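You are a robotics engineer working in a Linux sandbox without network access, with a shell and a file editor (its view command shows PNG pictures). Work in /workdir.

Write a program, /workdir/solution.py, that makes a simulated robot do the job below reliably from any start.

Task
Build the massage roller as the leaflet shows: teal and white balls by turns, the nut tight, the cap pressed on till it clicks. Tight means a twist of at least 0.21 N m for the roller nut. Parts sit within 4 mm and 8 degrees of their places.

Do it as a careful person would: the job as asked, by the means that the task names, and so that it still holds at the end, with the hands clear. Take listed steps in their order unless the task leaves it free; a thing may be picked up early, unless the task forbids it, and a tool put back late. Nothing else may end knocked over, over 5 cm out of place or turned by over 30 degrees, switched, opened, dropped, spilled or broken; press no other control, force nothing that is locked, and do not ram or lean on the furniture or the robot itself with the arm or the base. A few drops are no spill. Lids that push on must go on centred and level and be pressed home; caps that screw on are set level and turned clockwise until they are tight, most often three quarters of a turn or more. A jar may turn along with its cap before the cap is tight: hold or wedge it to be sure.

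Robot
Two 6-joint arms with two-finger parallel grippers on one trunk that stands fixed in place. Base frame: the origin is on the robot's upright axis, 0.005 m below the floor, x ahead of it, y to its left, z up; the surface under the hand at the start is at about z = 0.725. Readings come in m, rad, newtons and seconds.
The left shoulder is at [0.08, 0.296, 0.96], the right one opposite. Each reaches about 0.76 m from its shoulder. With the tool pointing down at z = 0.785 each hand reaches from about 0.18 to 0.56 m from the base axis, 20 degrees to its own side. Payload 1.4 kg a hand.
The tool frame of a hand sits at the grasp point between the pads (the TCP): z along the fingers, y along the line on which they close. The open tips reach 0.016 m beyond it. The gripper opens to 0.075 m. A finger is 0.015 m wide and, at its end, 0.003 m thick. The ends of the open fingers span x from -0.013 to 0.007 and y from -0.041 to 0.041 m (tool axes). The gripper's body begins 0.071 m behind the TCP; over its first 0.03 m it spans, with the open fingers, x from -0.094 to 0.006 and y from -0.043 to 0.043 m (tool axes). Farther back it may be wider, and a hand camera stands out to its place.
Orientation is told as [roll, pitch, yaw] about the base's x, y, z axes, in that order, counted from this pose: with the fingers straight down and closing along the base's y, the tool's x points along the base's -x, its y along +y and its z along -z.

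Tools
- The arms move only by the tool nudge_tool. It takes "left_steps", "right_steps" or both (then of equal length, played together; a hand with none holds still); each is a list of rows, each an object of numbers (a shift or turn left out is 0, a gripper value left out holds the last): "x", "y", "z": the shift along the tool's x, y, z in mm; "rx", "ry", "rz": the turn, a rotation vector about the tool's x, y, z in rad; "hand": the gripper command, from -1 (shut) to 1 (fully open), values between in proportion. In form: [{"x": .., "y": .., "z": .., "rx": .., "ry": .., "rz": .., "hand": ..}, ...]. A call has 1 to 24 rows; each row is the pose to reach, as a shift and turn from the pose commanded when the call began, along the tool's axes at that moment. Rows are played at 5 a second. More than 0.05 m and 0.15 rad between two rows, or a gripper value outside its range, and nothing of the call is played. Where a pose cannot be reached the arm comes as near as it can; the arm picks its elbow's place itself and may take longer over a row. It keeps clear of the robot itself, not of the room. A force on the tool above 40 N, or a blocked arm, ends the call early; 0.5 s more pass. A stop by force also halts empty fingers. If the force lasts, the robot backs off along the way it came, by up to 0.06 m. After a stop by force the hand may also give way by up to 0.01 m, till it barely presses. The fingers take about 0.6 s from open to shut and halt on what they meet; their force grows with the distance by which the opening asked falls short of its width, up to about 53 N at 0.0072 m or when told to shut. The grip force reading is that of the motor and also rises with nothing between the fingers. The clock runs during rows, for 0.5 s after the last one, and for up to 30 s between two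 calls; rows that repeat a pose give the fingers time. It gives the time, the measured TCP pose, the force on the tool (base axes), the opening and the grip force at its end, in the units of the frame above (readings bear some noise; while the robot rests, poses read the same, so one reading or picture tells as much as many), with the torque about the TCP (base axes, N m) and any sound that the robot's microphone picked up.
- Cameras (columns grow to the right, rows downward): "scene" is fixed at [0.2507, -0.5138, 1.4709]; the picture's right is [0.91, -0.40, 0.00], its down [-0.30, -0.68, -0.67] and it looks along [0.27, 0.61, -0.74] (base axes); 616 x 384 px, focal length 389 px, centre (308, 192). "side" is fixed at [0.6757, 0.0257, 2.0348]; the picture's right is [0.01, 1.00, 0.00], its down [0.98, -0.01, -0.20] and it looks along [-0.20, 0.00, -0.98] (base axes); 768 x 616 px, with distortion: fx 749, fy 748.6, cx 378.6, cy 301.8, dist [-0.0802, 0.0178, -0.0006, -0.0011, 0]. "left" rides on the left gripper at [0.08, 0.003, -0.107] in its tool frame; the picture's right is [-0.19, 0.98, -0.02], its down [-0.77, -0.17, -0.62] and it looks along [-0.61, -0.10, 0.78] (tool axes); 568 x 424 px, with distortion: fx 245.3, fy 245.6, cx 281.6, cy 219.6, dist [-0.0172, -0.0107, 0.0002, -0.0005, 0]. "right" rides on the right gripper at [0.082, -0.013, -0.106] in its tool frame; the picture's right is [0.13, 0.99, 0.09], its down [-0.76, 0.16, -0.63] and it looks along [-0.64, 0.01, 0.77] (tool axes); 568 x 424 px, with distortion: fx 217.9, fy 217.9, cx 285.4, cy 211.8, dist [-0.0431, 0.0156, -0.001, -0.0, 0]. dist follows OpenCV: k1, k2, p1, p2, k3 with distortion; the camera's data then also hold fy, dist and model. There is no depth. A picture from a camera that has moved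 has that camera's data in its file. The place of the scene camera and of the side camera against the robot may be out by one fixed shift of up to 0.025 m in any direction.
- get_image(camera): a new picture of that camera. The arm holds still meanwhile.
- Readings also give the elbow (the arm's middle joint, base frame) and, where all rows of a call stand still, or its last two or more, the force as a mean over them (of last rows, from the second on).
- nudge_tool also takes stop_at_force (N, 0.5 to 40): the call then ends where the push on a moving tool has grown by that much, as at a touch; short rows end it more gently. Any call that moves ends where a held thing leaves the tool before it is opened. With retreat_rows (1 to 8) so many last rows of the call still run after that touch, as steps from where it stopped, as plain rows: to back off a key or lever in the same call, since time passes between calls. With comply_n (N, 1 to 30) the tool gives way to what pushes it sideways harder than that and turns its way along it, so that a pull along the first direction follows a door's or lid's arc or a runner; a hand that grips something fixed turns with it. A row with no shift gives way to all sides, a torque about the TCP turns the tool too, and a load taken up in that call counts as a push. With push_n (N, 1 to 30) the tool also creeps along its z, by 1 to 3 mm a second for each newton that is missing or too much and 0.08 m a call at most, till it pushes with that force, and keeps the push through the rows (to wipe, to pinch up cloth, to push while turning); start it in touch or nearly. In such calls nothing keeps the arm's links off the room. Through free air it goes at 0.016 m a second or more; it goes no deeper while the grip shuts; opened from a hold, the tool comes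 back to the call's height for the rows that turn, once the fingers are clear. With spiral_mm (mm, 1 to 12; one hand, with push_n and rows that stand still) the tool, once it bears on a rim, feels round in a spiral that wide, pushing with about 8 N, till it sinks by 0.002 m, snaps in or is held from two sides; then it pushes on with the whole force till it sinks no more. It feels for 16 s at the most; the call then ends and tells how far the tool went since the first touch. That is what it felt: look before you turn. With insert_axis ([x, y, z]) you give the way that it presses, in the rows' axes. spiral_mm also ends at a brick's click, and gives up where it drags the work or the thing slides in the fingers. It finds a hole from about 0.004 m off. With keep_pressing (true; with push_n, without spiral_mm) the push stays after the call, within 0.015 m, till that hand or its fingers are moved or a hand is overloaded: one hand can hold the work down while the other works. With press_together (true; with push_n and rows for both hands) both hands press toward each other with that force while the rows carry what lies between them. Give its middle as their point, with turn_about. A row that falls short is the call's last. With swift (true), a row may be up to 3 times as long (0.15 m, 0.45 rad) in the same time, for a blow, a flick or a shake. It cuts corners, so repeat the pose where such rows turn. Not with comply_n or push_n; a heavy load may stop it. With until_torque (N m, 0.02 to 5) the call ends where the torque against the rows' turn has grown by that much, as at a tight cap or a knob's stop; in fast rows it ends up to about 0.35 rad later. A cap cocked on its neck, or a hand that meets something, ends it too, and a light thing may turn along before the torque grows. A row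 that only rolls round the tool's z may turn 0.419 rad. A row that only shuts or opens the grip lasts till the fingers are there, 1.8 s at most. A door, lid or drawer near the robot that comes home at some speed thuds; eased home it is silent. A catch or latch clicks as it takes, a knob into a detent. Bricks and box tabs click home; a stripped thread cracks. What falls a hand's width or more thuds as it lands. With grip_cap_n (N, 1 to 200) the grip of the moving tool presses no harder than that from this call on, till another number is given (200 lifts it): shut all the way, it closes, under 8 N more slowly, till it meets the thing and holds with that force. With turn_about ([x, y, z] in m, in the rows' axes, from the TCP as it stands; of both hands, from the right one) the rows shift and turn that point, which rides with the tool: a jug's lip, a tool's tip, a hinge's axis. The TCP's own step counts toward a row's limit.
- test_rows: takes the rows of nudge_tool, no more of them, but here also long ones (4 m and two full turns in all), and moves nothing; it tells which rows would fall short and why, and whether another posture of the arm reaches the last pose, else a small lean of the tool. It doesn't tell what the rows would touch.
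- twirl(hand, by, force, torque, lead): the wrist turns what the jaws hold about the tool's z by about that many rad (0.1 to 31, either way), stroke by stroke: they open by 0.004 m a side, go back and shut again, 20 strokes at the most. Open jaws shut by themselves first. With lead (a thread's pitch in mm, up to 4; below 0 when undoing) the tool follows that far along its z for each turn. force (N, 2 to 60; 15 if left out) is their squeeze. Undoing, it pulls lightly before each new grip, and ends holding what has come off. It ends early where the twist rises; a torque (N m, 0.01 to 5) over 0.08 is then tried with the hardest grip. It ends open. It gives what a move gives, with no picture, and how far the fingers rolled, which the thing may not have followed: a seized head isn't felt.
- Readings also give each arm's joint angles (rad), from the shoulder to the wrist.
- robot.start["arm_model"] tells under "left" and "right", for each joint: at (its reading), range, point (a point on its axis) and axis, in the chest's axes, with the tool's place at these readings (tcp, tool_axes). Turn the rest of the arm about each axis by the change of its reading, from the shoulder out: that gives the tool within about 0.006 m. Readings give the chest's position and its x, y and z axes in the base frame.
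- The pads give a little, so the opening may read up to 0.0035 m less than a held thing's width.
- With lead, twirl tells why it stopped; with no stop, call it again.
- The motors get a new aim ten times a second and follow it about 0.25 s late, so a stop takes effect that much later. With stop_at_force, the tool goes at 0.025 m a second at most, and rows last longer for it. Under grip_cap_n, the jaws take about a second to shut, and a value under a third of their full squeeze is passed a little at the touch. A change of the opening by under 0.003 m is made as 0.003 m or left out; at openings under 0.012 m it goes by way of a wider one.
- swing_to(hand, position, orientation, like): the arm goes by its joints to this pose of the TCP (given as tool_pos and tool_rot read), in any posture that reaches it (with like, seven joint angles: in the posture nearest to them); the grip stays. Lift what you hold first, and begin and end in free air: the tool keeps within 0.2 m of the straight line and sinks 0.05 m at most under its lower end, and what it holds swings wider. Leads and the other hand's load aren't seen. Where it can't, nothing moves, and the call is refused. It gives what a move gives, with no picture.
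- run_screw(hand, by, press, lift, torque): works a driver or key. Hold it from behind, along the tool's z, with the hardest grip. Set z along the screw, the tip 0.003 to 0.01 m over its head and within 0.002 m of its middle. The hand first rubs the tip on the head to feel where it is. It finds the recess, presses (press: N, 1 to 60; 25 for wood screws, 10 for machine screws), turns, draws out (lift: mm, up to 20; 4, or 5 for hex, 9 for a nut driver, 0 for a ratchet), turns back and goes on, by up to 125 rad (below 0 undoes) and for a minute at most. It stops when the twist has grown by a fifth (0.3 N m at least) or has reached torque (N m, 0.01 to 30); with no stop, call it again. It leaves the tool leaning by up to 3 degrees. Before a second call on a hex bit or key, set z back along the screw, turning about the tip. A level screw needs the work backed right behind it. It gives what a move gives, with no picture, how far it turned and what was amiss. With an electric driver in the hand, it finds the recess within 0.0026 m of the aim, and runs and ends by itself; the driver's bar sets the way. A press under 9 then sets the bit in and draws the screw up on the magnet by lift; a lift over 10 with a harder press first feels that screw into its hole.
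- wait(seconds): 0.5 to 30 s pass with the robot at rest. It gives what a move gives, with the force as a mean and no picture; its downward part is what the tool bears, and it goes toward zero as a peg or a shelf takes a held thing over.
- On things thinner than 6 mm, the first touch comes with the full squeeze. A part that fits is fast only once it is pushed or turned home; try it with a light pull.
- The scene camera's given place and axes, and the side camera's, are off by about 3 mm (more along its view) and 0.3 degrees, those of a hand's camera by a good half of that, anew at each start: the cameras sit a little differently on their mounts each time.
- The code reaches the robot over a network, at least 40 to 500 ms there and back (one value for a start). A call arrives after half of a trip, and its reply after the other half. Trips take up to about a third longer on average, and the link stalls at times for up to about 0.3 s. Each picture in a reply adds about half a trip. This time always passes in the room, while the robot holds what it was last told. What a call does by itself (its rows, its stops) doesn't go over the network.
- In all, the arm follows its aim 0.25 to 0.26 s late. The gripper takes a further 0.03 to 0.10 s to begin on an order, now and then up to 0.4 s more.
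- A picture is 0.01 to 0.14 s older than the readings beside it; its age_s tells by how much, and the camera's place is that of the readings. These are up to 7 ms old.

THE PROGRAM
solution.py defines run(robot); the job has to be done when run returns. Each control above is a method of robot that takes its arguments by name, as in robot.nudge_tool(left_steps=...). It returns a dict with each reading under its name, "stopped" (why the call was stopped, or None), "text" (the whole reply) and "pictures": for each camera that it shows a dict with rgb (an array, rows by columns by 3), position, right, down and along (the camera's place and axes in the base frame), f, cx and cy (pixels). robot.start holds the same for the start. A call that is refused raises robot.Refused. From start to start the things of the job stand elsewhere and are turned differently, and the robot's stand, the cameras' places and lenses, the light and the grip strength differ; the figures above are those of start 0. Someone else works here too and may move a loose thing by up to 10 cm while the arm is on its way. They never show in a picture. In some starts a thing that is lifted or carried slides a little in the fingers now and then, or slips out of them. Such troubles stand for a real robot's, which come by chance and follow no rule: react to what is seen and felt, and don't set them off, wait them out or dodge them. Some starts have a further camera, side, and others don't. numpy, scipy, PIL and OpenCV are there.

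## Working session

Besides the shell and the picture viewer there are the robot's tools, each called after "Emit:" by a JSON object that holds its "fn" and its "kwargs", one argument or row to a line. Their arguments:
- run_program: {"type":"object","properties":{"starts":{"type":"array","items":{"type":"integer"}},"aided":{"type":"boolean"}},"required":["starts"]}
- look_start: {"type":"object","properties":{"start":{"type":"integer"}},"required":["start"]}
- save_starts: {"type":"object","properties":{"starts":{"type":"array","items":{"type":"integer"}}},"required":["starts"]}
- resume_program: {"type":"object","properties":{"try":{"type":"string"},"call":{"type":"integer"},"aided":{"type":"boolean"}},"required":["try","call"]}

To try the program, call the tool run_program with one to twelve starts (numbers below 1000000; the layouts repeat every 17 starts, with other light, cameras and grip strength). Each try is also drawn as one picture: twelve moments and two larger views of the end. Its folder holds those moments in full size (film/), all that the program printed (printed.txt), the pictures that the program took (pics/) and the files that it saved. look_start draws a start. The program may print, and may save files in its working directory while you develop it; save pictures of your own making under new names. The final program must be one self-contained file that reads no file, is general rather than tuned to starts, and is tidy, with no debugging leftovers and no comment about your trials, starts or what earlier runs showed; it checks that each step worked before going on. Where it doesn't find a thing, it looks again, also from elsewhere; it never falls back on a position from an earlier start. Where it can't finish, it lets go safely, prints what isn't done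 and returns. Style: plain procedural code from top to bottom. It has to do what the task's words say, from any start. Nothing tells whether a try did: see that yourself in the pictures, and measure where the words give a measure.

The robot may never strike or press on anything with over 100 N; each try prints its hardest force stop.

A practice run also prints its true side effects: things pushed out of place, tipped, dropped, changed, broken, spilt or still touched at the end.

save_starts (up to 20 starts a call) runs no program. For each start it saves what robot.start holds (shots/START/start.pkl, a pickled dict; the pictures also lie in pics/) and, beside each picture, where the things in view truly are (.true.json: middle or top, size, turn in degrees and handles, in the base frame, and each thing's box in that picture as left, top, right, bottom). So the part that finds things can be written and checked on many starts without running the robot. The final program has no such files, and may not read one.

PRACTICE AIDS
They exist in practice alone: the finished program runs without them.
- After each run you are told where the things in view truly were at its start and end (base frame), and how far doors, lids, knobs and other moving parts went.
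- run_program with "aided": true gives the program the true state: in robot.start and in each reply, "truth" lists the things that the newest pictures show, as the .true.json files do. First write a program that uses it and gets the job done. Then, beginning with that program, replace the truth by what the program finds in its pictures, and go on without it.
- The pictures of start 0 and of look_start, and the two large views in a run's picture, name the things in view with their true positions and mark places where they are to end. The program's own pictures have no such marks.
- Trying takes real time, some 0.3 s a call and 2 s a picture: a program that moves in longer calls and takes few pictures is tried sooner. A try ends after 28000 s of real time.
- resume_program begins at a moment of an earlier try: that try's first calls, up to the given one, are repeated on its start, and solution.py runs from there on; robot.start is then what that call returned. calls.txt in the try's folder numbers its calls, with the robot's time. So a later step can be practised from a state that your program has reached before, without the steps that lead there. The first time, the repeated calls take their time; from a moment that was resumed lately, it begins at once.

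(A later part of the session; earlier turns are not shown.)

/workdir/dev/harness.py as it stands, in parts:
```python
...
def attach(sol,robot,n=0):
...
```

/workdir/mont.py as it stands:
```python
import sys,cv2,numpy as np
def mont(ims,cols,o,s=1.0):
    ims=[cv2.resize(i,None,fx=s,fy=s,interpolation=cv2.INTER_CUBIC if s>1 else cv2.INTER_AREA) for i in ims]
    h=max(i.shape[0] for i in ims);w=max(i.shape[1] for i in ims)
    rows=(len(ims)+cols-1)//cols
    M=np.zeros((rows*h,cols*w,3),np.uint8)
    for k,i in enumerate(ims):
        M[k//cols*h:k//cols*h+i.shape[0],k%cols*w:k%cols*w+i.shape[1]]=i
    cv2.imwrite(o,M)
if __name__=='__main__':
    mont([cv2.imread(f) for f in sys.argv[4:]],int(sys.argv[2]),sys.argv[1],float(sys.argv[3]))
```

Emit:
{"fn": "run_program", "kwargs": {
  "starts": [400,401,402,403,404,405,406,407,408,409,410,411]
}}

```text
start 400: the program ran to its end; ended at 2313 s after 1175 calls; force stops 0; side effects: none; picture: runs/042_start400/film.png
truly, at the start (base frame, m): steel rod middle [0.585, 0.347, 0.775], turned 52.0 degrees; steel rod middle [0.569, 0.331, 0.775], turned 80.0 degrees; steel rod middle [0.59, 0.266, 0.775], turned -71.0 degrees; steel rod middle [0.579, 0.224, 0.775], turned 108.0 degrees; massage ball middle [0.462, 0.364, 0.736], turned 173.0 degrees; massage ball middle [0.559, -0.15, 0.728], turned -178.0 degrees; massage ball middle [0.451, 0.294, 0.736], turned -125.0 degrees; massage ball middle [0.359, 0.366, 0.736], turned -45.0 degrees; massage ball middle [0.447, 0.252, 0.736], turned 6.0 degrees; massage ball middle [0.467, 0.004, 0.736], turned 9.0 degrees; massage ball middle [0.365, -0.17, 0.728], turned 30.0 degrees; massage ball middle [0.493, -0.046, 0.736], turned 40.0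 degrees; massage ball middle [0.364, 0.225, 0.736], turned 143.0 degrees; massage ball middle [0.35, -0.104, 0.728], turned -162.0 degrees; massage ball middle [0.297, 0.135, 0.729], turned -163.0 degrees; massage ball middle [0.321, -0.018, 0.728], turned -37.0 degrees
truly, at the end (base frame, m): steel rod middle [0.535, 0.116, 0.787], turned 95.0 degrees; steel rod middle [0.532, 0.157, 0.787], turned -7.0 degrees; steel rod middle [0.491, 0.153, 0.787], turned -111.0 degrees; steel rod middle [0.495, 0.112, 0.787], turned 100.0 degrees; massage ball middle [0.535, 0.116, 0.764], turned 133.0 degrees; massage ball middle [0.495, 0.112, 0.818], turned -77.0 degrees; massage ball middle [0.491, 0.152, 0.818], turned -161.0 degrees; massage ball middle [0.532, 0.157, 0.818], turned 53.0 degrees; massage ball middle [0.535, 0.116, 0.791], turned 26.0 degrees; massage ball middle [0.535, 0.116, 0.818], turned -58.0 degrees; massage ball middle [0.532, 0.157, 0.764], turned -4.0 degrees; massage ball middle [0.494, 0.113, 0.791], turned 129.0 degrees; massage ball middle [0.532, 0.157, 0.791], turned -180.0 degrees; massage ball middle [0.491, 0.153, 0.791], turned -172.0 degrees; massage ball middle [0.491, 0.153, 0.764], turned 119.0 degrees; massage ball middle [0.494, 0.112, 0.764], turned -62.0 degrees
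The massage roller is built.

start 401: the program ran to its end; ended at 1826 s after 1055 calls; force stops 0; side effects: none; picture: runs/042_start401/film.png
truly, at the start (base frame, m): steel rod middle [0.547, 0.199, 0.782], turned 172.0 degrees; steel rod middle [0.549, 0.166, 0.782], turned -118.0 degrees; steel rod middle [0.563, 0.103, 0.782], turned -108.0 degrees; steel rod middle [0.573, 0.055, 0.782], turned -122.0 degrees; massage ball middle [0.401, 0.233, 0.742], turned -31.0 degrees; massage ball middle [0.391, -0.221, 0.742], turned 152.0 degrees; massage ball middle [0.368, -0.183, 0.742], turned -163.0 degrees; massage ball middle [0.405, 0.163, 0.742], turned 113.0 degrees; massage ball middle [0.315, 0.192, 0.742], turned 61.0 degrees; massage ball middle [0.4, 0.104, 0.742], turned -142.0 degrees; massage ball middle [0.249, -0.204, 0.734], turned -87.0 degrees; massage ball middle [0.389, -0.134, 0.742], turned 98.0 degrees; massage ball middle [0.267, 0.147, 0.735], turned 101.0 degrees; massage ball middle [0.252, -0.116, 0.734], turned -94.0 degrees; massage ball middle [0.359, -0.101, 0.742], turned -95.0 degrees; massage ball middle [0.304, 0.027, 0.742], turned -98.0 degrees
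truly, at the end (base frame, m): steel rod middle [0.481, 0.004, 0.794], turned 126.0 degrees; steel rod middle [0.479, -0.037, 0.794], turned -110.0 degrees; steel rod middle [0.441, 0.006, 0.794], turned -127.0 degrees; steel rod middle [0.438, -0.035, 0.794], turned -131.0 degrees; massage ball middle [0.479, -0.037, 0.77], turned -39.0 degrees; massage ball middle [0.479, -0.037, 0.797], turned 167.0 degrees; massage ball middle [0.438, -0.035, 0.797], turned -90.0 degrees; massage ball middle [0.44, 0.006, 0.797], turned 99.0 degrees; massage ball middle [0.482, 0.004, 0.77], turned 70.0 degrees; massage ball middle [0.44, 0.006, 0.77], turned -166.0 degrees; massage ball middle [0.438, -0.035, 0.824], turned 66.0 degrees; massage ball middle [0.482, 0.005, 0.797], turned 55.0 degrees; massage ball middle [0.44, 0.006, 0.824], turned 63.0 degrees; massage ball middle [0.482, 0.004, 0.824], turned 177.0 degrees; massage ball middle [0.479, -0.037, 0.824], turned -177.0 degrees; massage ball middle [0.439, -0.035, 0.77], turned -105.0 degrees
The massage roller is built.

start 402: the program ran to its end; ended at 1901 s after 1055 calls; force stops 0; side effects: none; picture: runs/042_start402/film.png
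truly, at the start (base frame, m): steel rod middle [0.579, 0.201, 0.779], turned -60.0 degrees; steel rod middle [0.598, 0.115, 0.779], turned 19.0 degrees; steel rod middle [0.584, 0.093, 0.779], turned -110.0 degrees; steel rod middle [0.589, 0.032, 0.779], turned 41.0 degrees; massage ball middle [0.546, 0.273, 0.731], turned 73.0 degrees; massage ball middle [0.438, -0.28, 0.739], turned -150.0 degrees; massage ball middle [0.458, 0.147, 0.739], turned 129.0 degrees; massage ball middle [0.435, -0.189, 0.739], turned -79.0 degrees; massage ball middle [0.428, -0.131, 0.739], turned 38.0 degrees; massage ball middle [0.472, 0.063, 0.739], turned 161.0 degrees; massage ball middle [0.363, -0.327, 0.731], turned -4.0 degrees; massage ball middle [0.36, 0.195, 0.739], turned 36.0 degrees; massage ball middle [0.34, 0.152, 0.739], turned -58.0 degrees; massage ball middle [0.37, -0.215, 0.739], turned -175.0 degrees; massage ball middle [0.376, 0.037, 0.739], turned -144.0 degrees; massage ball middle [0.353, -0.147, 0.739], turned -68.0 degrees
truly, at the end (base frame, m): steel rod middle [0.474, -0.018, 0.791], turned -88.0 degrees; steel rod middle [0.514, -0.06, 0.791], turned 40.0 degrees; steel rod middle [0.515, -0.019, 0.791], turned -133.0 degrees; steel rod middle [0.473, -0.059, 0.791], turned 35.0 degrees; massage ball middle [0.514, -0.06, 0.821], turned -64.0 degrees; massage ball middle [0.515, -0.019, 0.821], turned -20.0 degrees; massage ball middle [0.515, -0.019, 0.794], turned 112.0 degrees; massage ball middle [0.474, -0.018, 0.794], turned -72.0 degrees; massage ball middle [0.473, -0.058, 0.767], turned 118.0 degrees; massage ball middle [0.473, -0.018, 0.767], turned 130.0 degrees; massage ball middle [0.514, -0.019, 0.767], turned 114.0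 degrees; massage ball middle [0.474, -0.018, 0.821], turned -1.0 degrees; massage ball middle [0.473, -0.059, 0.794], turned -77.0 degrees; massage ball middle [0.514, -0.06, 0.794], turned -135.0 degrees; massage ball middle [0.514, -0.06, 0.767], turned -101.0 degrees; massage ball middle [0.473, -0.059, 0.821], turned 23.0 degrees
The massage roller is built.

start 403: the program ran to its end; ended at 2458 s after 1182 calls; force stops 0; side effects: none; picture: runs/042_start403/film.png
truly, at the start (base frame, m): steel rod middle [0.628, 0.267, 0.785], turned -167.0 degrees; steel rod middle [0.618, 0.24, 0.785], turned -48.0 degrees; steel rod middle [0.614, 0.174, 0.785], turned 178.0 degrees; steel rod middle [0.617, 0.137, 0.785], turned 113.0 degrees; massage ball middle [0.515, 0.326, 0.738], turned -65.0 degrees; massage ball middle [0.474, -0.229, 0.737], turned -161.0 degrees; massage ball middle [0.466, 0.21, 0.745], turned 67.0 degrees; massage ball middle [0.464, -0.123, 0.745], turned 166.0 degrees; massage ball middle [0.401, 0.29, 0.745], turned 97.0 degrees; massage ball middle [0.361, -0.041, 0.745], turned 42.0 degrees; massage ball middle [0.319, -0.207, 0.737], turned -157.0 degrees; massage ball middle [0.442, -0.014, 0.745], turned -133.0 degrees; massage ball middle [0.462, 0.165, 0.745], turned -99.0 degrees; massage ball middle [0.304, -0.057, 0.737], turned -51.0 degrees; massage ball middle [0.38, 0.161, 0.745], turned -11.0 degrees; massage ball middle [0.41, 0.229, 0.745], turned 17.0 degrees
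truly, at the end (base frame, m): steel rod middle [0.544, 0.033, 0.797], turned -125.0 degrees; steel rod middle [0.546, 0.074, 0.797], turned -97.0 degrees; steel rod middle [0.506, 0.077, 0.797], turned 151.0 degrees; steel rod middle [0.503, 0.036, 0.797], turned 104.0 degrees; massage ball middle [0.547, 0.074, 0.8], turned -115.0 degrees; massage ball middle [0.547, 0.074, 0.827], turned -70.0 degrees; massage ball middle [0.506, 0.076, 0.827], turned -28.0 degrees; massage ball middle [0.503, 0.035, 0.827], turned 134.0 degrees; massage ball middle [0.506, 0.077, 0.8], turned 59.0 degrees; massage ball middle [0.505, 0.077, 0.773], turned 51.0 degrees; massage ball middle [0.546, 0.074, 0.773], turned -55.0 degrees; massage ball middle [0.503, 0.036, 0.8], turned -133.0 degrees; massage ball middle [0.543, 0.033, 0.827], turned -133.0 degrees; massage ball middle [0.503, 0.036, 0.773], turned -93.0 degrees; massage ball middle [0.544, 0.033, 0.773], turned -23.0 degrees; massage ball middle [0.544, 0.033, 0.8], turned -22.0 degrees
The massage roller is built.

start 404: the program ran to its end; ended at 1843 s after 979 calls; force stops 0; side effects: none; picture: runs/042_start404/film.png
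truly, at the start (base frame, m): steel rod middle [0.587, 0.184, 0.79], turned 120.0 degrees; steel rod middle [0.569, 0.118, 0.79], turned 44.0 degrees; steel rod middle [0.582, 0.077, 0.79], turned -94.0 degrees; steel rod middle [0.558, 0.029, 0.79], turned -70.0 degrees; massage ball middle [0.428, 0.244, 0.742], turned 160.0 degrees; massage ball middle [0.462, 0.165, 0.75], turned 71.0 degrees; massage ball middle [0.459, 0.091, 0.75], turned -70.0 degrees; massage ball middle [0.38, 0.046, 0.75], turned -150.0 degrees; massage ball middle [0.433, -0.14, 0.75], turned 130.0 degrees; massage ball middle [0.413, -0.192, 0.75], turned 115.0 degrees; massage ball middle [0.395, 0.183, 0.75], turned -23.0 degrees; massage ball middle [0.309, -0.241, 0.75], turned -134.0 degrees; massage ball middle [0.35, -0.232, 0.75], turned 106.0 degrees; massage ball middle [0.376, 0.106, 0.75], turned 164.0 degrees; massage ball middle [0.417, -0.286, 0.75], turned -175.0 degrees; massage ball middle [0.254, -0.147, 0.742], turned 150.0 degrees
truly, at the end (base frame, m): steel rod middle [0.454, -0.03, 0.802], turned 84.0 degrees; steel rod middle [0.495, -0.032, 0.802], turned -7.0 degrees; steel rod middle [0.492, -0.073, 0.802], turned -63.0 degrees; steel rod middle [0.451, -0.071, 0.802], turned -69.0 degrees; massage ball middle [0.492, -0.073, 0.832], turned 66.0 degrees; massage ball middle [0.454, -0.03, 0.805], turned 49.0 degrees; massage ball middle [0.454, -0.03, 0.778], turned -75.0 degrees; massage ball middle [0.492, -0.073, 0.805], turned -140.0 degrees; massage ball middle [0.495, -0.032, 0.832], turned 159.0 degrees; massage ball middle [0.492, -0.073, 0.778], turned 149.0 degrees; massage ball middle [0.451, -0.071, 0.778], turned -19.0 degrees; massage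 ball middle [0.454, -0.03, 0.832], turned -124.0 degrees; massage ball middle [0.496, -0.032, 0.805], turned 99.0 degrees; massage ball middle [0.496, -0.033, 0.778], turned 95.0 degrees; massage ball middle [0.451, -0.071, 0.805], turned -68.0 degrees; massage ball middle [0.451, -0.071, 0.832], turned 129.0 degrees
The massage roller is built.

start 405: the program ran to its end; ended at 1750 s after 994 calls; force stops 0; side effects: none; picture: runs/042_start405/film.png
truly, at the start (base frame, m): steel rod middle [0.599, 0.246, 0.782], turned 9.0 degrees; steel rod middle [0.595, 0.211, 0.782], turned -71.0 degrees; steel rod middle [0.569, 0.16, 0.782], turned -166.0 degrees; steel rod middle [0.593, 0.097, 0.782], turned 36.0 degrees; massage ball middle [0.477, 0.333, 0.734], turned -173.0 degrees; massage ball middle [0.427, -0.249, 0.734], turned 108.0 degrees; massage ball middle [0.468, 0.222, 0.742], turned 114.0 degrees; massage ball middle [0.401, -0.162, 0.742], turned 167.0 degrees; massage ball middle [0.338, 0.261, 0.742], turned -120.0 degrees; massage ball middle [0.498, 0.126, 0.742], turned 113.0 degrees; massage ball middle [0.287, -0.179, 0.734], turned -86.0 degrees; massage ball middle [0.455, -0.075, 0.742], turned -50.0 degrees; massage ball middle [0.36, -0.112, 0.742], turned 35.0 degrees; massage ball middle [0.288, -0.067, 0.734], turned 11.0 degrees; massage ball middle [0.336, 0.118, 0.742], turned 174.0 degrees; massage ball middle [0.362, 0.206, 0.742], turned 91.0 degrees
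truly, at the end (base frame, m): steel rod middle [0.507, 0.038, 0.794], turned -37.0 degrees; steel rod middle [0.507, -0.003, 0.794], turned -25.0 degrees; steel rod middle [0.466, 0.039, 0.794], turned 176.0 degrees; steel rod middle [0.466, -0.002, 0.794], turned 26.0 degrees; massage ball middle [0.506, -0.003, 0.824], turned 52.0 degrees; massage ball middle [0.466, -0.002, 0.824], turned -144.0 degrees; massage ball middle [0.507, -0.003, 0.77], turned 71.0 degrees; massage ball middle [0.466, -0.002, 0.77], turned -131.0 degrees; massage ball middle [0.507, 0.039, 0.824], turned -138.0 degrees; massage ball middle [0.466, 0.039, 0.77], turned 91.0 degrees; massage ball middle [0.507, -0.003, 0.797], turned -60.0 degrees; massage ball middle [0.507, 0.039, 0.797], turned -45.0 degrees; massage ball middle [0.466, 0.038, 0.824], turned 87.0 degrees; massage ball middle [0.466, 0.038, 0.797], turned 20.0 degrees; massage ball middle [0.466, -0.002, 0.797], turned -177.0 degrees; massage ball middle [0.507, 0.039, 0.77], turned 45.0 degrees
The massage roller is built.

start 406: the program ran to its end; ended at 2179 s after 1122 calls; force stops 0; side effects: none; picture: runs/042_start406/film.png
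truly, at the start (base frame, m): steel rod middle [0.603, 0.251, 0.774], turned -173.0 degrees; steel rod middle [0.604, 0.23, 0.774], turned 124.0 degrees; steel rod middle [0.581, 0.155, 0.774], turned -65.0 degrees; steel rod middle [0.597, 0.104, 0.774], turned -4.0 degrees; massage ball middle [0.432, 0.261, 0.734], turned 126.0 degrees; massage ball middle [0.48, -0.207, 0.734], turned 69.0 degrees; massage ball middle [0.387, -0.124, 0.734], turned -112.0 degrees; massage ball middle [0.494, -0.127, 0.734], turned 72.0 degrees; massage ball middle [0.415, 0.161, 0.734], turned 73.0 degrees; massage ball middle [0.446, 0.133, 0.734], turned -162.0 degrees; massage ball middle [0.322, -0.193, 0.726], turned 158.0 degrees; massage ball middle [0.347, 0.188, 0.734], turned -59.0 degrees; massage ball middle [0.447, -0.078, 0.734], turned 85.0 degrees; massage ball middle [0.377, -0.189, 0.734], turned -110.0 degrees; massage ball middle [0.349, 0.067, 0.734], turned -55.0 degrees; massage ball middle [0.478, 0.17, 0.734], turned 64.0 degrees
truly, at the end (base frame, m): steel rod middle [0.535, 0.042, 0.786], turned -178.0 degrees; steel rod middle [0.537, 0.001, 0.786], turned 131.0 degrees; steel rod middle [0.494, 0.04, 0.786], turned -84.0 degrees; steel rod middle [0.497, -0.001, 0.786], turned -12.0 degrees; massage ball middle [0.494, 0.039, 0.816], turned 101.0 degrees; massage ball middle [0.496, -0.001, 0.762], turned 102.0 degrees; massage ball middle [0.535, 0.042, 0.789], turned -156.0 degrees; massage ball middle [0.497, -0.001, 0.816], turned 28.0 degrees; massage ball middle [0.494, 0.039, 0.789], turned 65.0 degrees; massage ball middle [0.537, 0.0, 0.816], turned -168.0 degrees; massage ball middle [0.537, 0.001, 0.789], turned -169.0 degrees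; massage ball middle [0.496, -0.001, 0.789], turned -52.0 degrees; massage ball middle [0.537, 0.001, 0.762], turned 73.0 degrees; massage ball middle [0.535, 0.042, 0.762], turned -179.0 degrees; massage ball middle [0.494, 0.04, 0.762], turned -99.0 degrees; massage ball middle [0.535, 0.042, 0.816], turned 54.0 degrees
The massage roller is built.

start 407: the program ran to its end; ended at 1788 s after 1026 calls; force stops 0; side effects: none; picture: runs/042_start407/film.png
truly, at the start (base frame, m): steel rod middle [0.562, 0.361, 0.784], turned -94.0 degrees; steel rod middle [0.541, 0.334, 0.784], turned -48.0 degrees; steel rod middle [0.575, 0.269, 0.784], turned -114.0 degrees; steel rod middle [0.576, 0.227, 0.784], turned 131.0 degrees; massage ball middle [0.419, 0.354, 0.745], turned -56.0 degrees; massage ball middle [0.438, -0.148, 0.737], turned -168.0 degrees; massage ball middle [0.407, 0.289, 0.745], turned 88.0 degrees; massage ball middle [0.413, -0.028, 0.745], turned 137.0 degrees; massage ball middle [0.373, 0.091, 0.745], turned 110.0 degrees; massage ball middle [0.388, 0.222, 0.745], turned -106.0 degrees; massage ball middle [0.34, 0.3, 0.745], turned -53.0 degrees; massage ball middle [0.291, 0.344, 0.745], turned -134.0 degrees; massage ball middle [0.321, 0.187, 0.745], turned 97.0 degrees; massage ball middle [0.322, -0.079, 0.745], turned 35.0 degrees; massage ball middle [0.373, -0.045, 0.745], turned -42.0 degrees; massage ball middle [0.262, -0.001, 0.737], turned -51.0 degrees
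truly, at the end (base frame, m): steel rod middle [0.491, 0.109, 0.796], turned -49.0 degrees; steel rod middle [0.488, 0.15, 0.796], turned -121.0 degrees; steel rod middle [0.45, 0.106, 0.796], turned -133.0 degrees; steel rod middle [0.447, 0.147, 0.796], turned 94.0 degrees; massage ball middle [0.448, 0.147, 0.827], turned -108.0 degrees; massage ball middle [0.45, 0.107, 0.827], turned 165.0 degrees; massage ball middle [0.488, 0.15, 0.8], turned 143.0 degrees; massage ball middle [0.448, 0.147, 0.8], turned 125.0 degrees; massage ball middle [0.45, 0.106, 0.773], turned 127.0 degrees; massage ball middle [0.492, 0.109, 0.773], turned -159.0 degrees; massage ball middle [0.488, 0.15, 0.827], turned 67.0 degrees; massage ball middle [0.492, 0.109, 0.827], turned -91.0 degrees; massage ball middle [0.451, 0.106, 0.8], turned 90.0 degrees; massage ball middle [0.488, 0.15, 0.773], turned 0.0 degrees; massage ball middle [0.447, 0.147, 0.773], turned -67.0 degrees; massage ball middle [0.492, 0.109, 0.8], turned -52.0 degrees
The massage roller is built.

start 408: the program ran to its end; ended at 2345 s after 1090 calls; force stops 0; side effects: none; picture: runs/042_start408/film.png
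truly, at the start (base frame, m): steel rod middle [0.627, 0.233, 0.773], turned -47.0 degrees; steel rod middle [0.616, 0.204, 0.773], turned 6.0 degrees; steel rod middle [0.618, 0.182, 0.773], turned -72.0 degrees; steel rod middle [0.625, 0.141, 0.773], turned 33.0 degrees; massage ball middle [0.53, 0.256, 0.734], turned -128.0 degrees; massage ball middle [0.395, -0.245, 0.726], turned -163.0 degrees; massage ball middle [0.465, 0.189, 0.734], turned 178.0 degrees; massage ball middle [0.466, 0.128, 0.734], turned 57.0 degrees; massage ball middle [0.439, -0.034, 0.734], turned -116.0 degrees; massage ball middle [0.427, -0.136, 0.734], turned -137.0 degrees; massage ball middle [0.317, -0.237, 0.726], turned -96.0 degrees; massage ball middle [0.346, -0.159, 0.734], turned 92.0 degrees; massage ball middle [0.413, 0.2, 0.734], turned 36.0 degrees; massage ball middle [0.42, 0.291, 0.734], turned -131.0 degrees; massage ball middle [0.37, 0.175, 0.734], turned -58.0 degrees; massage ball middle [0.294, -0.071, 0.726], turned 49.0 degrees
truly, at the end (base frame, m): steel rod middle [0.499, 0.062, 0.785], turned -77.0 degrees; steel rod middle [0.54, 0.059, 0.785], turned -12.0 degrees; steel rod middle [0.539, 0.018, 0.785], turned -9.0 degrees; steel rod middle [0.494, 0.021, 0.785], turned 1.0 degrees; massage ball middle [0.499, 0.063, 0.762], turned 179.0 degrees; massage ball middle [0.517, 0.019, 0.806], turned -119.0 degrees; massage ball middle [0.499, 0.062, 0.816], turned 153.0 degrees; massage ball middle [0.539, 0.018, 0.789], turned 103.0 degrees; massage ball middle [0.495, 0.022, 0.762], turned -162.0 degrees; massage ball middle [0.539, 0.059, 0.789], turned -93.0 degrees; massage ball middle [0.499, 0.062, 0.789], turned -62.0 degrees; massage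 ball middle [0.537, 0.018, 0.762], turned 99.0 degrees; massage ball middle [0.541, 0.017, 0.821], turned -75.0 degrees; massage ball middle [0.54, 0.059, 0.816], turned -33.0 degrees; massage ball middle [0.494, 0.021, 0.789], turned -74.0 degrees; massage ball middle [0.54, 0.06, 0.762], turned 150.0 degrees
Not done: layer 3 of the balls, the disc, the washer, the nut, the cap.

start 409: the program ran to its end; ended at 1723 s after 985 calls; force stops 0; side effects: none; picture: runs/042_start409/film.png
truly, at the start (base frame, m): steel rod middle [0.606, 0.202, 0.784], turned -66.0 degrees; steel rod middle [0.6, 0.181, 0.784], turned -80.0 degrees; steel rod middle [0.592, 0.126, 0.784], turned 142.0 degrees; steel rod middle [0.58, 0.083, 0.784], turned 78.0 degrees; massage ball middle [0.49, 0.212, 0.745], turned -144.0 degrees; massage ball middle [0.434, 0.113, 0.745], turned -163.0 degrees; massage ball middle [0.398, 0.167, 0.745], turned -29.0 degrees; massage ball middle [0.453, -0.183, 0.745], turned -28.0 degrees; massage ball middle [0.371, 0.235, 0.745], turned -46.0 degrees; massage ball middle [0.421, -0.213, 0.745], turned -153.0 degrees; massage ball middle [0.29, -0.256, 0.737], turned 124.0 degrees; massage ball middle [0.385, -0.103, 0.745], turned 150.0 degrees; massage ball middle [0.459, -0.088, 0.745], turned 36.0 degrees; massage ball middle [0.272, -0.148, 0.737], turned 14.0 degrees; massage ball middle [0.369, 0.009, 0.745], turned -64.0 degrees; massage ball middle [0.443, 0.166, 0.745], turned -45.0 degrees
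truly, at the end (base frame, m): steel rod middle [0.521, 0.017, 0.796], turned -106.0 degrees; steel rod middle [0.519, -0.024, 0.796], turned -79.0 degrees; steel rod middle [0.48, 0.018, 0.796], turned 123.0 degrees; steel rod middle [0.478, -0.022, 0.796], turned 72.0 degrees; massage ball middle [0.48, 0.018, 0.773], turned -150.0 degrees; massage ball middle [0.479, -0.023, 0.773], turned -123.0 degrees; massage ball middle [0.48, 0.018, 0.827], turned -58.0 degrees; massage ball middle [0.478, -0.023, 0.827], turned -69.0 degrees; massage ball middle [0.521, 0.017, 0.827], turned -19.0 degrees; massage ball middle [0.519, -0.024, 0.827], turned -160.0 degrees; massage ball middle [0.519, -0.024, 0.8], turned 142.0 degrees; massage ball middle [0.479, -0.023, 0.8], turned 165.0 degrees; massage ball middle [0.521, 0.017, 0.8], turned 34.0 degrees; massage ball middle [0.521, 0.017, 0.773], turned -70.0 degrees; massage ball middle [0.519, -0.024, 0.773], turned -71.0 degrees; massage ball middle [0.48, 0.018, 0.8], turned -83.0 degrees
The massage roller is built.

start 410: the program ran to its end; ended at 1983 s after 1046 calls; force stops 0; side effects: none; picture: runs/042_start410/film.png
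truly, at the start (base frame, m): steel rod middle [0.603, 0.251, 0.779], turned -68.0 degrees; steel rod middle [0.611, 0.194, 0.779], turned 9.0 degrees; steel rod middle [0.589, 0.162, 0.779], turned 69.0 degrees; steel rod middle [0.586, 0.127, 0.779], turned -96.0 degrees; massage ball middle [0.326, -0.141, 0.739], turned 139.0 degrees; massage ball middle [0.411, -0.24, 0.731], turned 6.0 degrees; massage ball middle [0.474, 0.224, 0.739], turned -95.0 degrees; massage ball middle [0.433, -0.118, 0.739], turned -19.0 degrees; massage ball middle [0.369, 0.256, 0.739], turned -160.0 degrees; massage ball middle [0.444, -0.042, 0.739], turned 36.0 degrees; massage ball middle [0.305, -0.23, 0.731], turned -40.0 degrees; massage ball middle [0.401, 0.293, 0.739], turned 132.0 degrees; massage ball middle [0.375, -0.078, 0.739], turned -26.0 degrees; massage ball middle [0.453, 0.277, 0.739], turned -112.0 degrees; massage ball middle [0.35, 0.157, 0.739], turned -162.0 degrees; massage ball middle [0.509, 0.14, 0.739], turned 134.0 degrees
truly, at the end (base frame, m): steel rod middle [0.477, 0.064, 0.791], turned -103.0 degrees; steel rod middle [0.473, 0.023, 0.791], turned -1.0 degrees; steel rod middle [0.518, 0.06, 0.791], turned 25.0 degrees; steel rod middle [0.514, 0.019, 0.791], turned -60.0 degrees; massage ball middle [0.477, 0.064, 0.767], turned 144.0 degrees; massage ball middle [0.473, 0.023, 0.821], turned 132.0 degrees; massage ball middle [0.477, 0.064, 0.821], turned 174.0 degrees; massage ball middle [0.473, 0.023, 0.767], turned -4.0 degrees; massage ball middle [0.518, 0.061, 0.821], turned -164.0 degrees; massage ball middle [0.518, 0.061, 0.794], turned 17.0 degrees; massage ball middle [0.477, 0.064, 0.794], turned -25.0 degrees; massage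 ball middle [0.514, 0.019, 0.821], turned 154.0 degrees; massage ball middle [0.514, 0.019, 0.767], turned 8.0 degrees; massage ball middle [0.514, 0.019, 0.794], turned -138.0 degrees; massage ball middle [0.473, 0.024, 0.794], turned -161.0 degrees; massage ball middle [0.517, 0.06, 0.767], turned 164.0 degrees
The massage roller is built.

start 411: the program ran to its end; ended at 1885 s after 987 calls; force stops 0; side effects: none; picture: runs/042_start411/film.png
truly, at the start (base frame, m): steel rod middle [0.641, 0.085, 0.789], turned 83.0 degrees; steel rod middle [0.62, 0.075, 0.789], turned 140.0 degrees; steel rod middle [0.597, 0.037, 0.789], turned -45.0 degrees; steel rod middle [0.616, -0.047, 0.789], turned 92.0 degrees; massage ball middle [0.568, 0.178, 0.741], turned 148.0 degrees; massage ball middle [0.452, -0.009, 0.749], turned -104.0 degrees; massage ball middle [0.436, -0.192, 0.749], turned 167.0 degrees; massage ball middle [0.423, -0.25, 0.749], turned -14.0 degrees; massage ball middle [0.449, 0.066, 0.749], turned 48.0 degrees; massage ball middle [0.402, -0.022, 0.749], turned -15.0 degrees; massage ball middle [0.383, -0.34, 0.749], turned -53.0 degrees; massage ball middle [0.317, 0.186, 0.741], turned -143.0 degrees; massage ball middle [0.361, -0.276, 0.749], turned 152.0 degrees; massage ball middle [0.357, -0.209, 0.749], turned -129.0 degrees; massage ball middle [0.422, -0.312, 0.749], turned -117.0 degrees; massage ball middle [0.412, 0.095, 0.749], turned -106.0 degrees
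truly, at the end (base frame, m): steel rod middle [0.527, -0.089, 0.801], turned 48.0 degrees; steel rod middle [0.523, -0.13, 0.801], turned 159.0 degrees; steel rod middle [0.486, -0.085, 0.801], turned -71.0 degrees; steel rod middle [0.482, -0.126, 0.801], turned 87.0 degrees; massage ball middle [0.486, -0.085, 0.831], turned 41.0 degrees; massage ball middle [0.482, -0.126, 0.777], turned -91.0 degrees; massage ball middle [0.527, -0.089, 0.804], turned -100.0 degrees; massage ball middle [0.523, -0.13, 0.804], turned -25.0 degrees; massage ball middle [0.527, -0.089, 0.777], turned 113.0 degrees; massage ball middle [0.486, -0.085, 0.777], turned -1.0 degrees; massage ball middle [0.527, -0.09, 0.831], turned 48.0 degrees; massage ball middle [0.523, -0.13, 0.777], turned -117.0 degrees; massage ball middle [0.482, -0.126, 0.804], turned 165.0 degrees; massage ball middle [0.482, -0.126, 0.831], turned -112.0 degrees; massage ball middle [0.522, -0.13, 0.831], turned -119.0 degrees; massage ball middle [0.486, -0.085, 0.804], turned -87.0 degrees
The massage roller is built.
```

```bash
cd /workdir && cmp solution.py old/final_042.py && ls runs/042_start408 && ls runs/042_start408/pics | wc -l && head -5 runs/042_start408/calls.txt | cut -c1-200 && grep -n -i "stop\|thud\|left the" runs/042_start408/calls.txt | head; sed -n 700,790p runs/042_start408/calls.txt | cut -c1-70 | paste - - | cut -c1-150
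```

```text
calls.txt
film
film.png
pics
printed.txt
solution.py
834
1 2.7 s nudge_tool
2 6.4 s nudge_tool
3 8.6 s nudge_tool
4 8.8 s get_image
5 12.6 s nudge_tool
700 1406.7 s swing_to	701 1412.5 s nudge_tool
702 1413.4 s swing_to	703 1417.0 s nudge_tool
704 1417.2 s get_image	705 1422.1 s nudge_tool
706 1422.4 s get_image	707 1425.7 s nudge_tool
708 1425.9 s get_image	709 1430.4 s nudge_tool
710 1430.6 s get_image	711 1434.3 s nudge_tool
712 1434.6 s get_image	713 1437.9 s nudge_tool
714 1438.2 s get_image	715 1441.5 s nudge_tool
716 1442.4 s swing_to	717 1445.6 s nudge_tool
718 1445.8 s get_image	719 1450.7 s nudge_tool
720 1451.0 s get_image	721 1454.3 s nudge_tool
722 1454.5 s get_image	723 1458.2 s nudge_tool
724 1458.5 s get_image	725 1461.7 s nudge_tool
726 1462.0 s get_image	727 1465.3 s nudge_tool
728 1466.2 s swing_to	729 1466.5 s get_image
730 1487.5 s nudge_tool	731 1487.8 s get_image
732 1491.5 s nudge_tool	733 1491.7 s get_image
734 1496.3 s nudge_tool	735 1496.5 s get_image
736 1500.6 s nudge_tool	737 1500.8 s get_image
738 1504.6 s nudge_tool	739 1504.8 s get_image
740 1508.1 s nudge_tool	741 1508.3 s get_image
742 1511.7 s nudge_tool	743 1512.7 s swing_to
744 1516.2 s nudge_tool	745 1516.4 s get_image
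746 1520.1 s nudge_tool	747 1520.4 s get_image
748 1524.1 s nudge_tool	749 1524.3 s get_image
750 1528.5 s nudge_tool	751 1528.7 s get_image
752 1532.9 s nudge_tool	753 1533.1 s get_image
754 1537.2 s nudge_tool	755 1537.5 s get_image
756 1540.8 s nudge_tool	757 1541.8 s swing_to
758 1542.0 s get_image	759 1564.4 s nudge_tool
760 1564.7 s get_image	761 1567.2 s nudge_tool
762 1567.4 s get_image	763 1570.1 s nudge_tool
764 1570.3 s get_image	765 1571.8 s nudge_tool
766 1574.8 s nudge_tool	767 1580.4 s nudge_tool
768 1584.9 s nudge_tool	769 1585.1 s get_image
770 1585.5 s get_image	771 1588.3 s nudge_tool
772 1588.5 s get_image	773 1588.9 s get_image
774 1590.9 s nudge_tool	775 1592.6 s nudge_tool
776 1594.4 s nudge_tool	777 1594.6 s get_image
778 1595.0 s get_image	779 1597.0 s nudge_tool
780 1598.3 s nudge_tool	781 1599.7 s nudge_tool
782 1601.1 s nudge_tool	783 1601.3 s get_image
784 1601.7 s get_image	785 1603.2 s nudge_tool
786 1604.5 s nudge_tool	787 1607.1 s nudge_tool
788 1607.3 s get_image	789 1607.7 s get_image
790 1612.3 s nudge_tool	
```

View /workdir/runs/042_start408/film.png

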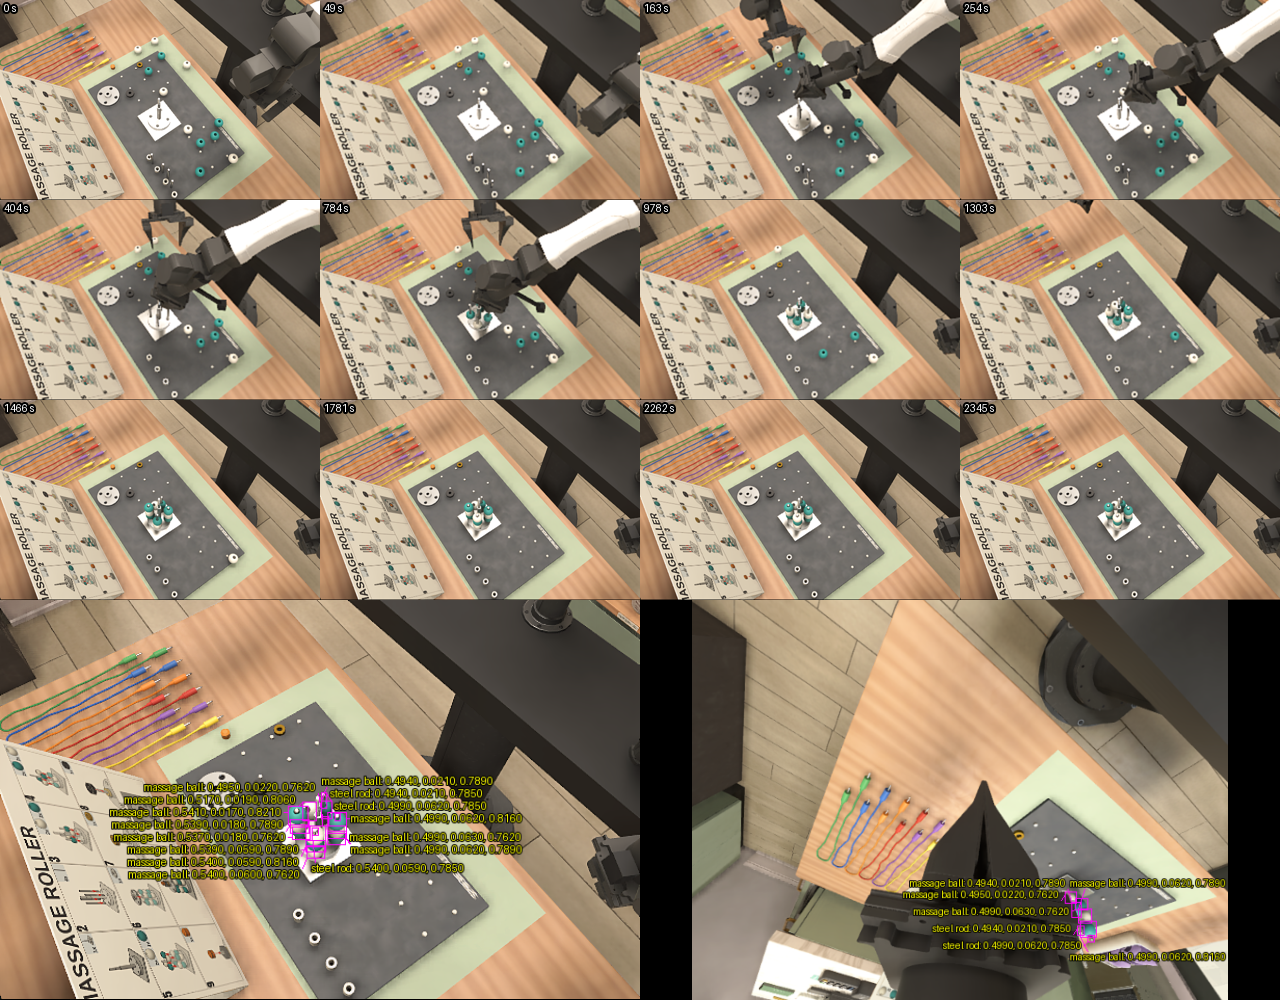

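```bash
cd /workdir && cat > dev/pat.py <<'EOF'
import sys,glob,os
p='runs/'+sys.argv[1];n0,n1=map(int,sys.argv[2:4])
C=[l.split() for l in open(p+'/calls.txt')]
F=sorted(glob.glob(p+'/pics/*.png'),key=lambda f:int(os.path.basename(f).split('_')[0]));N=[int(c[0]) for c in C if c[3]=='get_image'];F=dict(zip(N,F[-len(N):]))
s=''
for c in C:
    n=int(c[0])
    if n0<=n<=n1:
        s+={'nudge_tool':'.','swing_to':'S(%d %ss)\n'%(n,c[1])}.get(c[3]) or ' '+os.path.basename(F[n])[:-4].replace('_left','L').replace('_right','R')+' '
print(s)
EOF
python dev/pat.py 042_start408 470 700
```

```text
 519L  520R .S(473 927.5s)
.S(475 934.2s)
. 527L ..S(480 949.7s)
. 532L . 534L . 536L . 538L . 540L . 542L .S(494 979.0s)
. 547R . 549R . 551R . 553R . 555R .S(506 1004.2s)
 558_scene . 560L . 562L . 564L .... 569L  570R . 572L  573R . 575L  576R .. 580L  581R ....... 589L  590R .... 595L  596R .S(546 1084.9s)
.S(548 1091.0s)
. 602R . 604R . 606R .... 612L  613R . 615L  616R ..... 622L  623R ..... 629L  630R ....... 638L  639R ........ 648L  649R .S(598 1175.0s)
.S(600 1181.1s)
. 656L . 658L . 660L . 662L . 664L . 666L .S(614 1210.1s)
. 670R . 672R . 674R . 676R . 678R . 680R .S(628 1238.0s)
 683_scene . 685L . 687L . 689L . 691L . 693L .S(641 1280.9s)
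. 697R . 699R . 701R . 703R . 705R . 708R .S(655 1307.5s)
 711_scene . 713L . 715L . 717L ..... 723L  724R . 726L  727R .... 732L  733R ..... 740L  741R ....... 749L  750R .. 753L  754R .S(700 1406.7s)
```

```bash
cd /workdir && cat > dev/t101.py <<'EOF'
from viz import *
p='runs/042_start408/pics/'
pairs=[(612,613),(615,616),(622,623),(629,630),(638,639),(648,649)]
L=[cv2.imread(p+'%d_left.png'%a) for a,b in pairs];R=[cv2.imread(p+'%d_right.png'%b) for a,b in pairs]
cv2.imwrite('v/a.png',np.vstack([np.hstack([L[0],R[0]]),np.hstack([cv2.imread(p+'602_right.png'),cv2.imread(p+'606_right.png')])]))
EOF
python dev/t101.py
```

```text
(no output)
```

View /workdir/v/a.png

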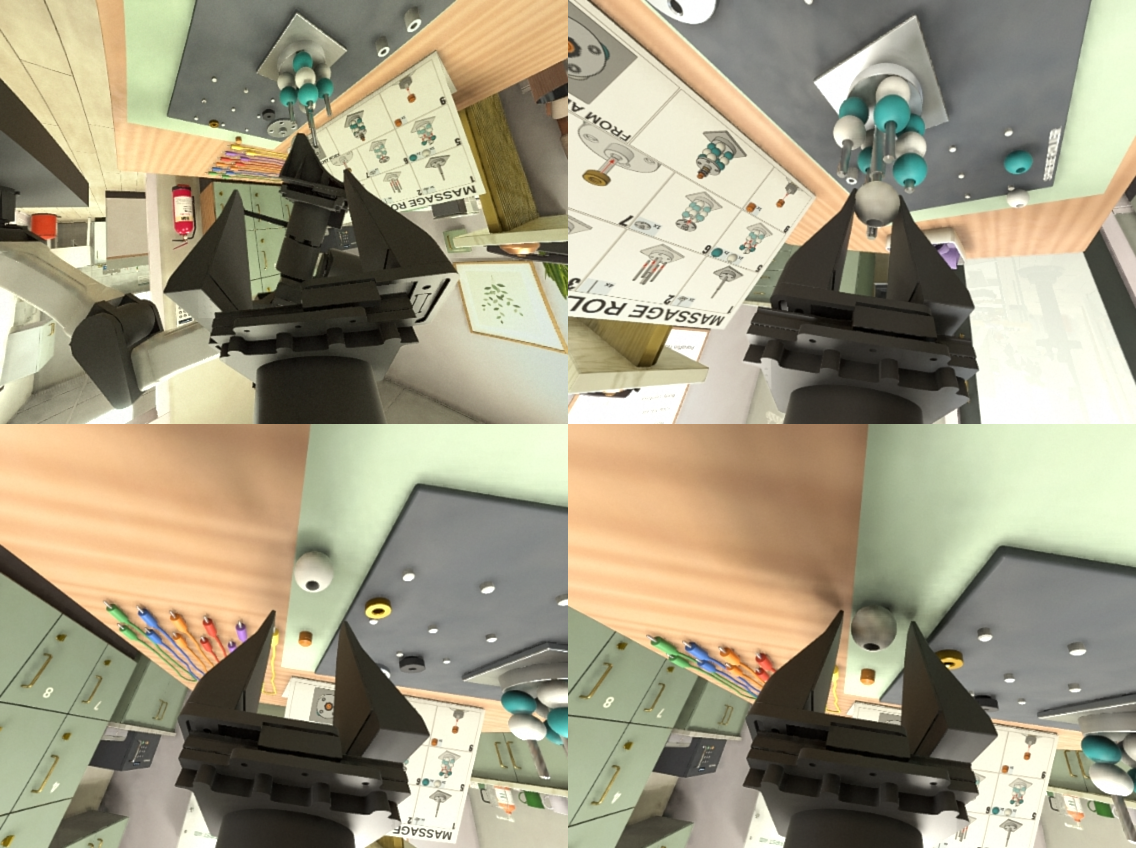

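```bash
cd /workdir && cat >> dev/t101.py <<'EOF'
z=lambda im,x,y,w,h,s:cv2.resize(im[y:y+h,x:x+w],None,fx=s,fy=s,interpolation=cv2.INTER_CUBIC)
A=np.hstack([z(i,268,65,72,110,3) for i in L]);B=np.hstack([z(i,256,105,108,140,2) for i in R])
cv2.imwrite('v/a.png',np.vstack([A,B]))
EOF
python dev/t101.py
```

```text
(no output)
```

View /workdir/v/a.png

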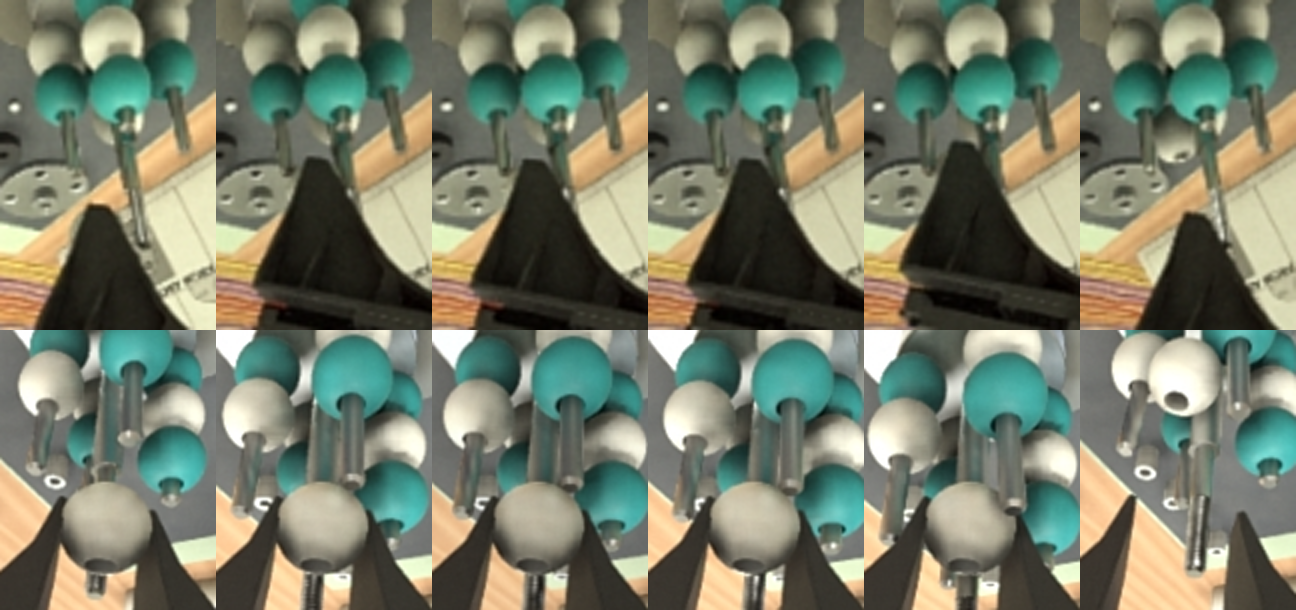

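```bash
cd /workdir && cat > solution.py <<'EOF'
import sys,os;sys.path.insert(0,'/workdir/dev')
import harness,sol
def run(robot):
    R=harness.attach(sol,robot);real=sol.park
    def park(cell):
        if R.n>596:raise SystemExit
        real(cell)
    sol.park=park
    try:sol.run(R)
    except SystemExit:pass
EOF
```

```text
(no output)
```

Emit:
{"fn": "run_program", "kwargs": {
  "starts": [408]
}}

```text
start 408: the program ran to its end; ended at 1290 s after 622 calls; force stops 0; side effects: none; picture: runs/043_start408/film.png
truly, at the start (base frame, m): steel rod middle [0.627, 0.233, 0.773], turned -47.0 degrees; steel rod middle [0.616, 0.204, 0.773], turned 6.0 degrees; steel rod middle [0.618, 0.182, 0.773], turned -72.0 degrees; steel rod middle [0.625, 0.141, 0.773], turned 33.0 degrees; massage ball middle [0.53, 0.256, 0.734], turned -128.0 degrees; massage ball middle [0.395, -0.245, 0.726], turned -163.0 degrees; massage ball middle [0.465, 0.189, 0.734], turned 178.0 degrees; massage ball middle [0.466, 0.128, 0.734], turned 57.0 degrees; massage ball middle [0.439, -0.034, 0.734], turned -116.0 degrees; massage ball middle [0.427, -0.136, 0.734], turned -137.0 degrees; massage ball middle [0.317, -0.237, 0.726], turned -96.0 degrees; massage ball middle [0.346, -0.159, 0.734], turned 92.0 degrees; massage ball middle [0.413, 0.2, 0.734], turned 36.0 degrees; massage ball middle [0.42, 0.291, 0.734], turned -131.0 degrees; massage ball middle [0.37, 0.175, 0.734], turned -58.0 degrees; massage ball middle [0.294, -0.071, 0.726], turned 49.0 degrees
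truly, at the end (base frame, m): steel rod middle [0.5, 0.062, 0.785], turned -80.0 degrees; steel rod middle [0.539, 0.059, 0.785], turned -11.0 degrees; steel rod middle [0.537, 0.019, 0.785], turned -16.0 degrees; steel rod middle [0.496, 0.022, 0.785], turned 3.0 degrees; massage ball middle [0.499, 0.062, 0.762], turned 179.0 degrees; massage ball middle [0.395, -0.245, 0.726], turned -163.0 degrees; massage ball middle [0.539, 0.06, 0.789], turned 150.0 degrees; massage ball middle [0.537, 0.019, 0.789], turned 99.0 degrees; massage ball middle [0.496, 0.021, 0.762], turned -163.0 degrees; massage ball middle [0.478, -0.128, 0.734], turned -31.0 degrees; massage ball middle [0.5, 0.062, 0.789], turned -68.0 degrees; massage ball middle [0.375, -0.086, 0.734], turned 175.0 degrees; massage ball middle [0.496, 0.021, 0.789], turned 16.0 degrees; massage ball middle [0.42, 0.291, 0.734], turned -131.0 degrees; massage ball middle [0.537, 0.019, 0.762], turned -104.0 degrees; massage ball middle [0.54, 0.059, 0.762], turned 147.0 degrees
```

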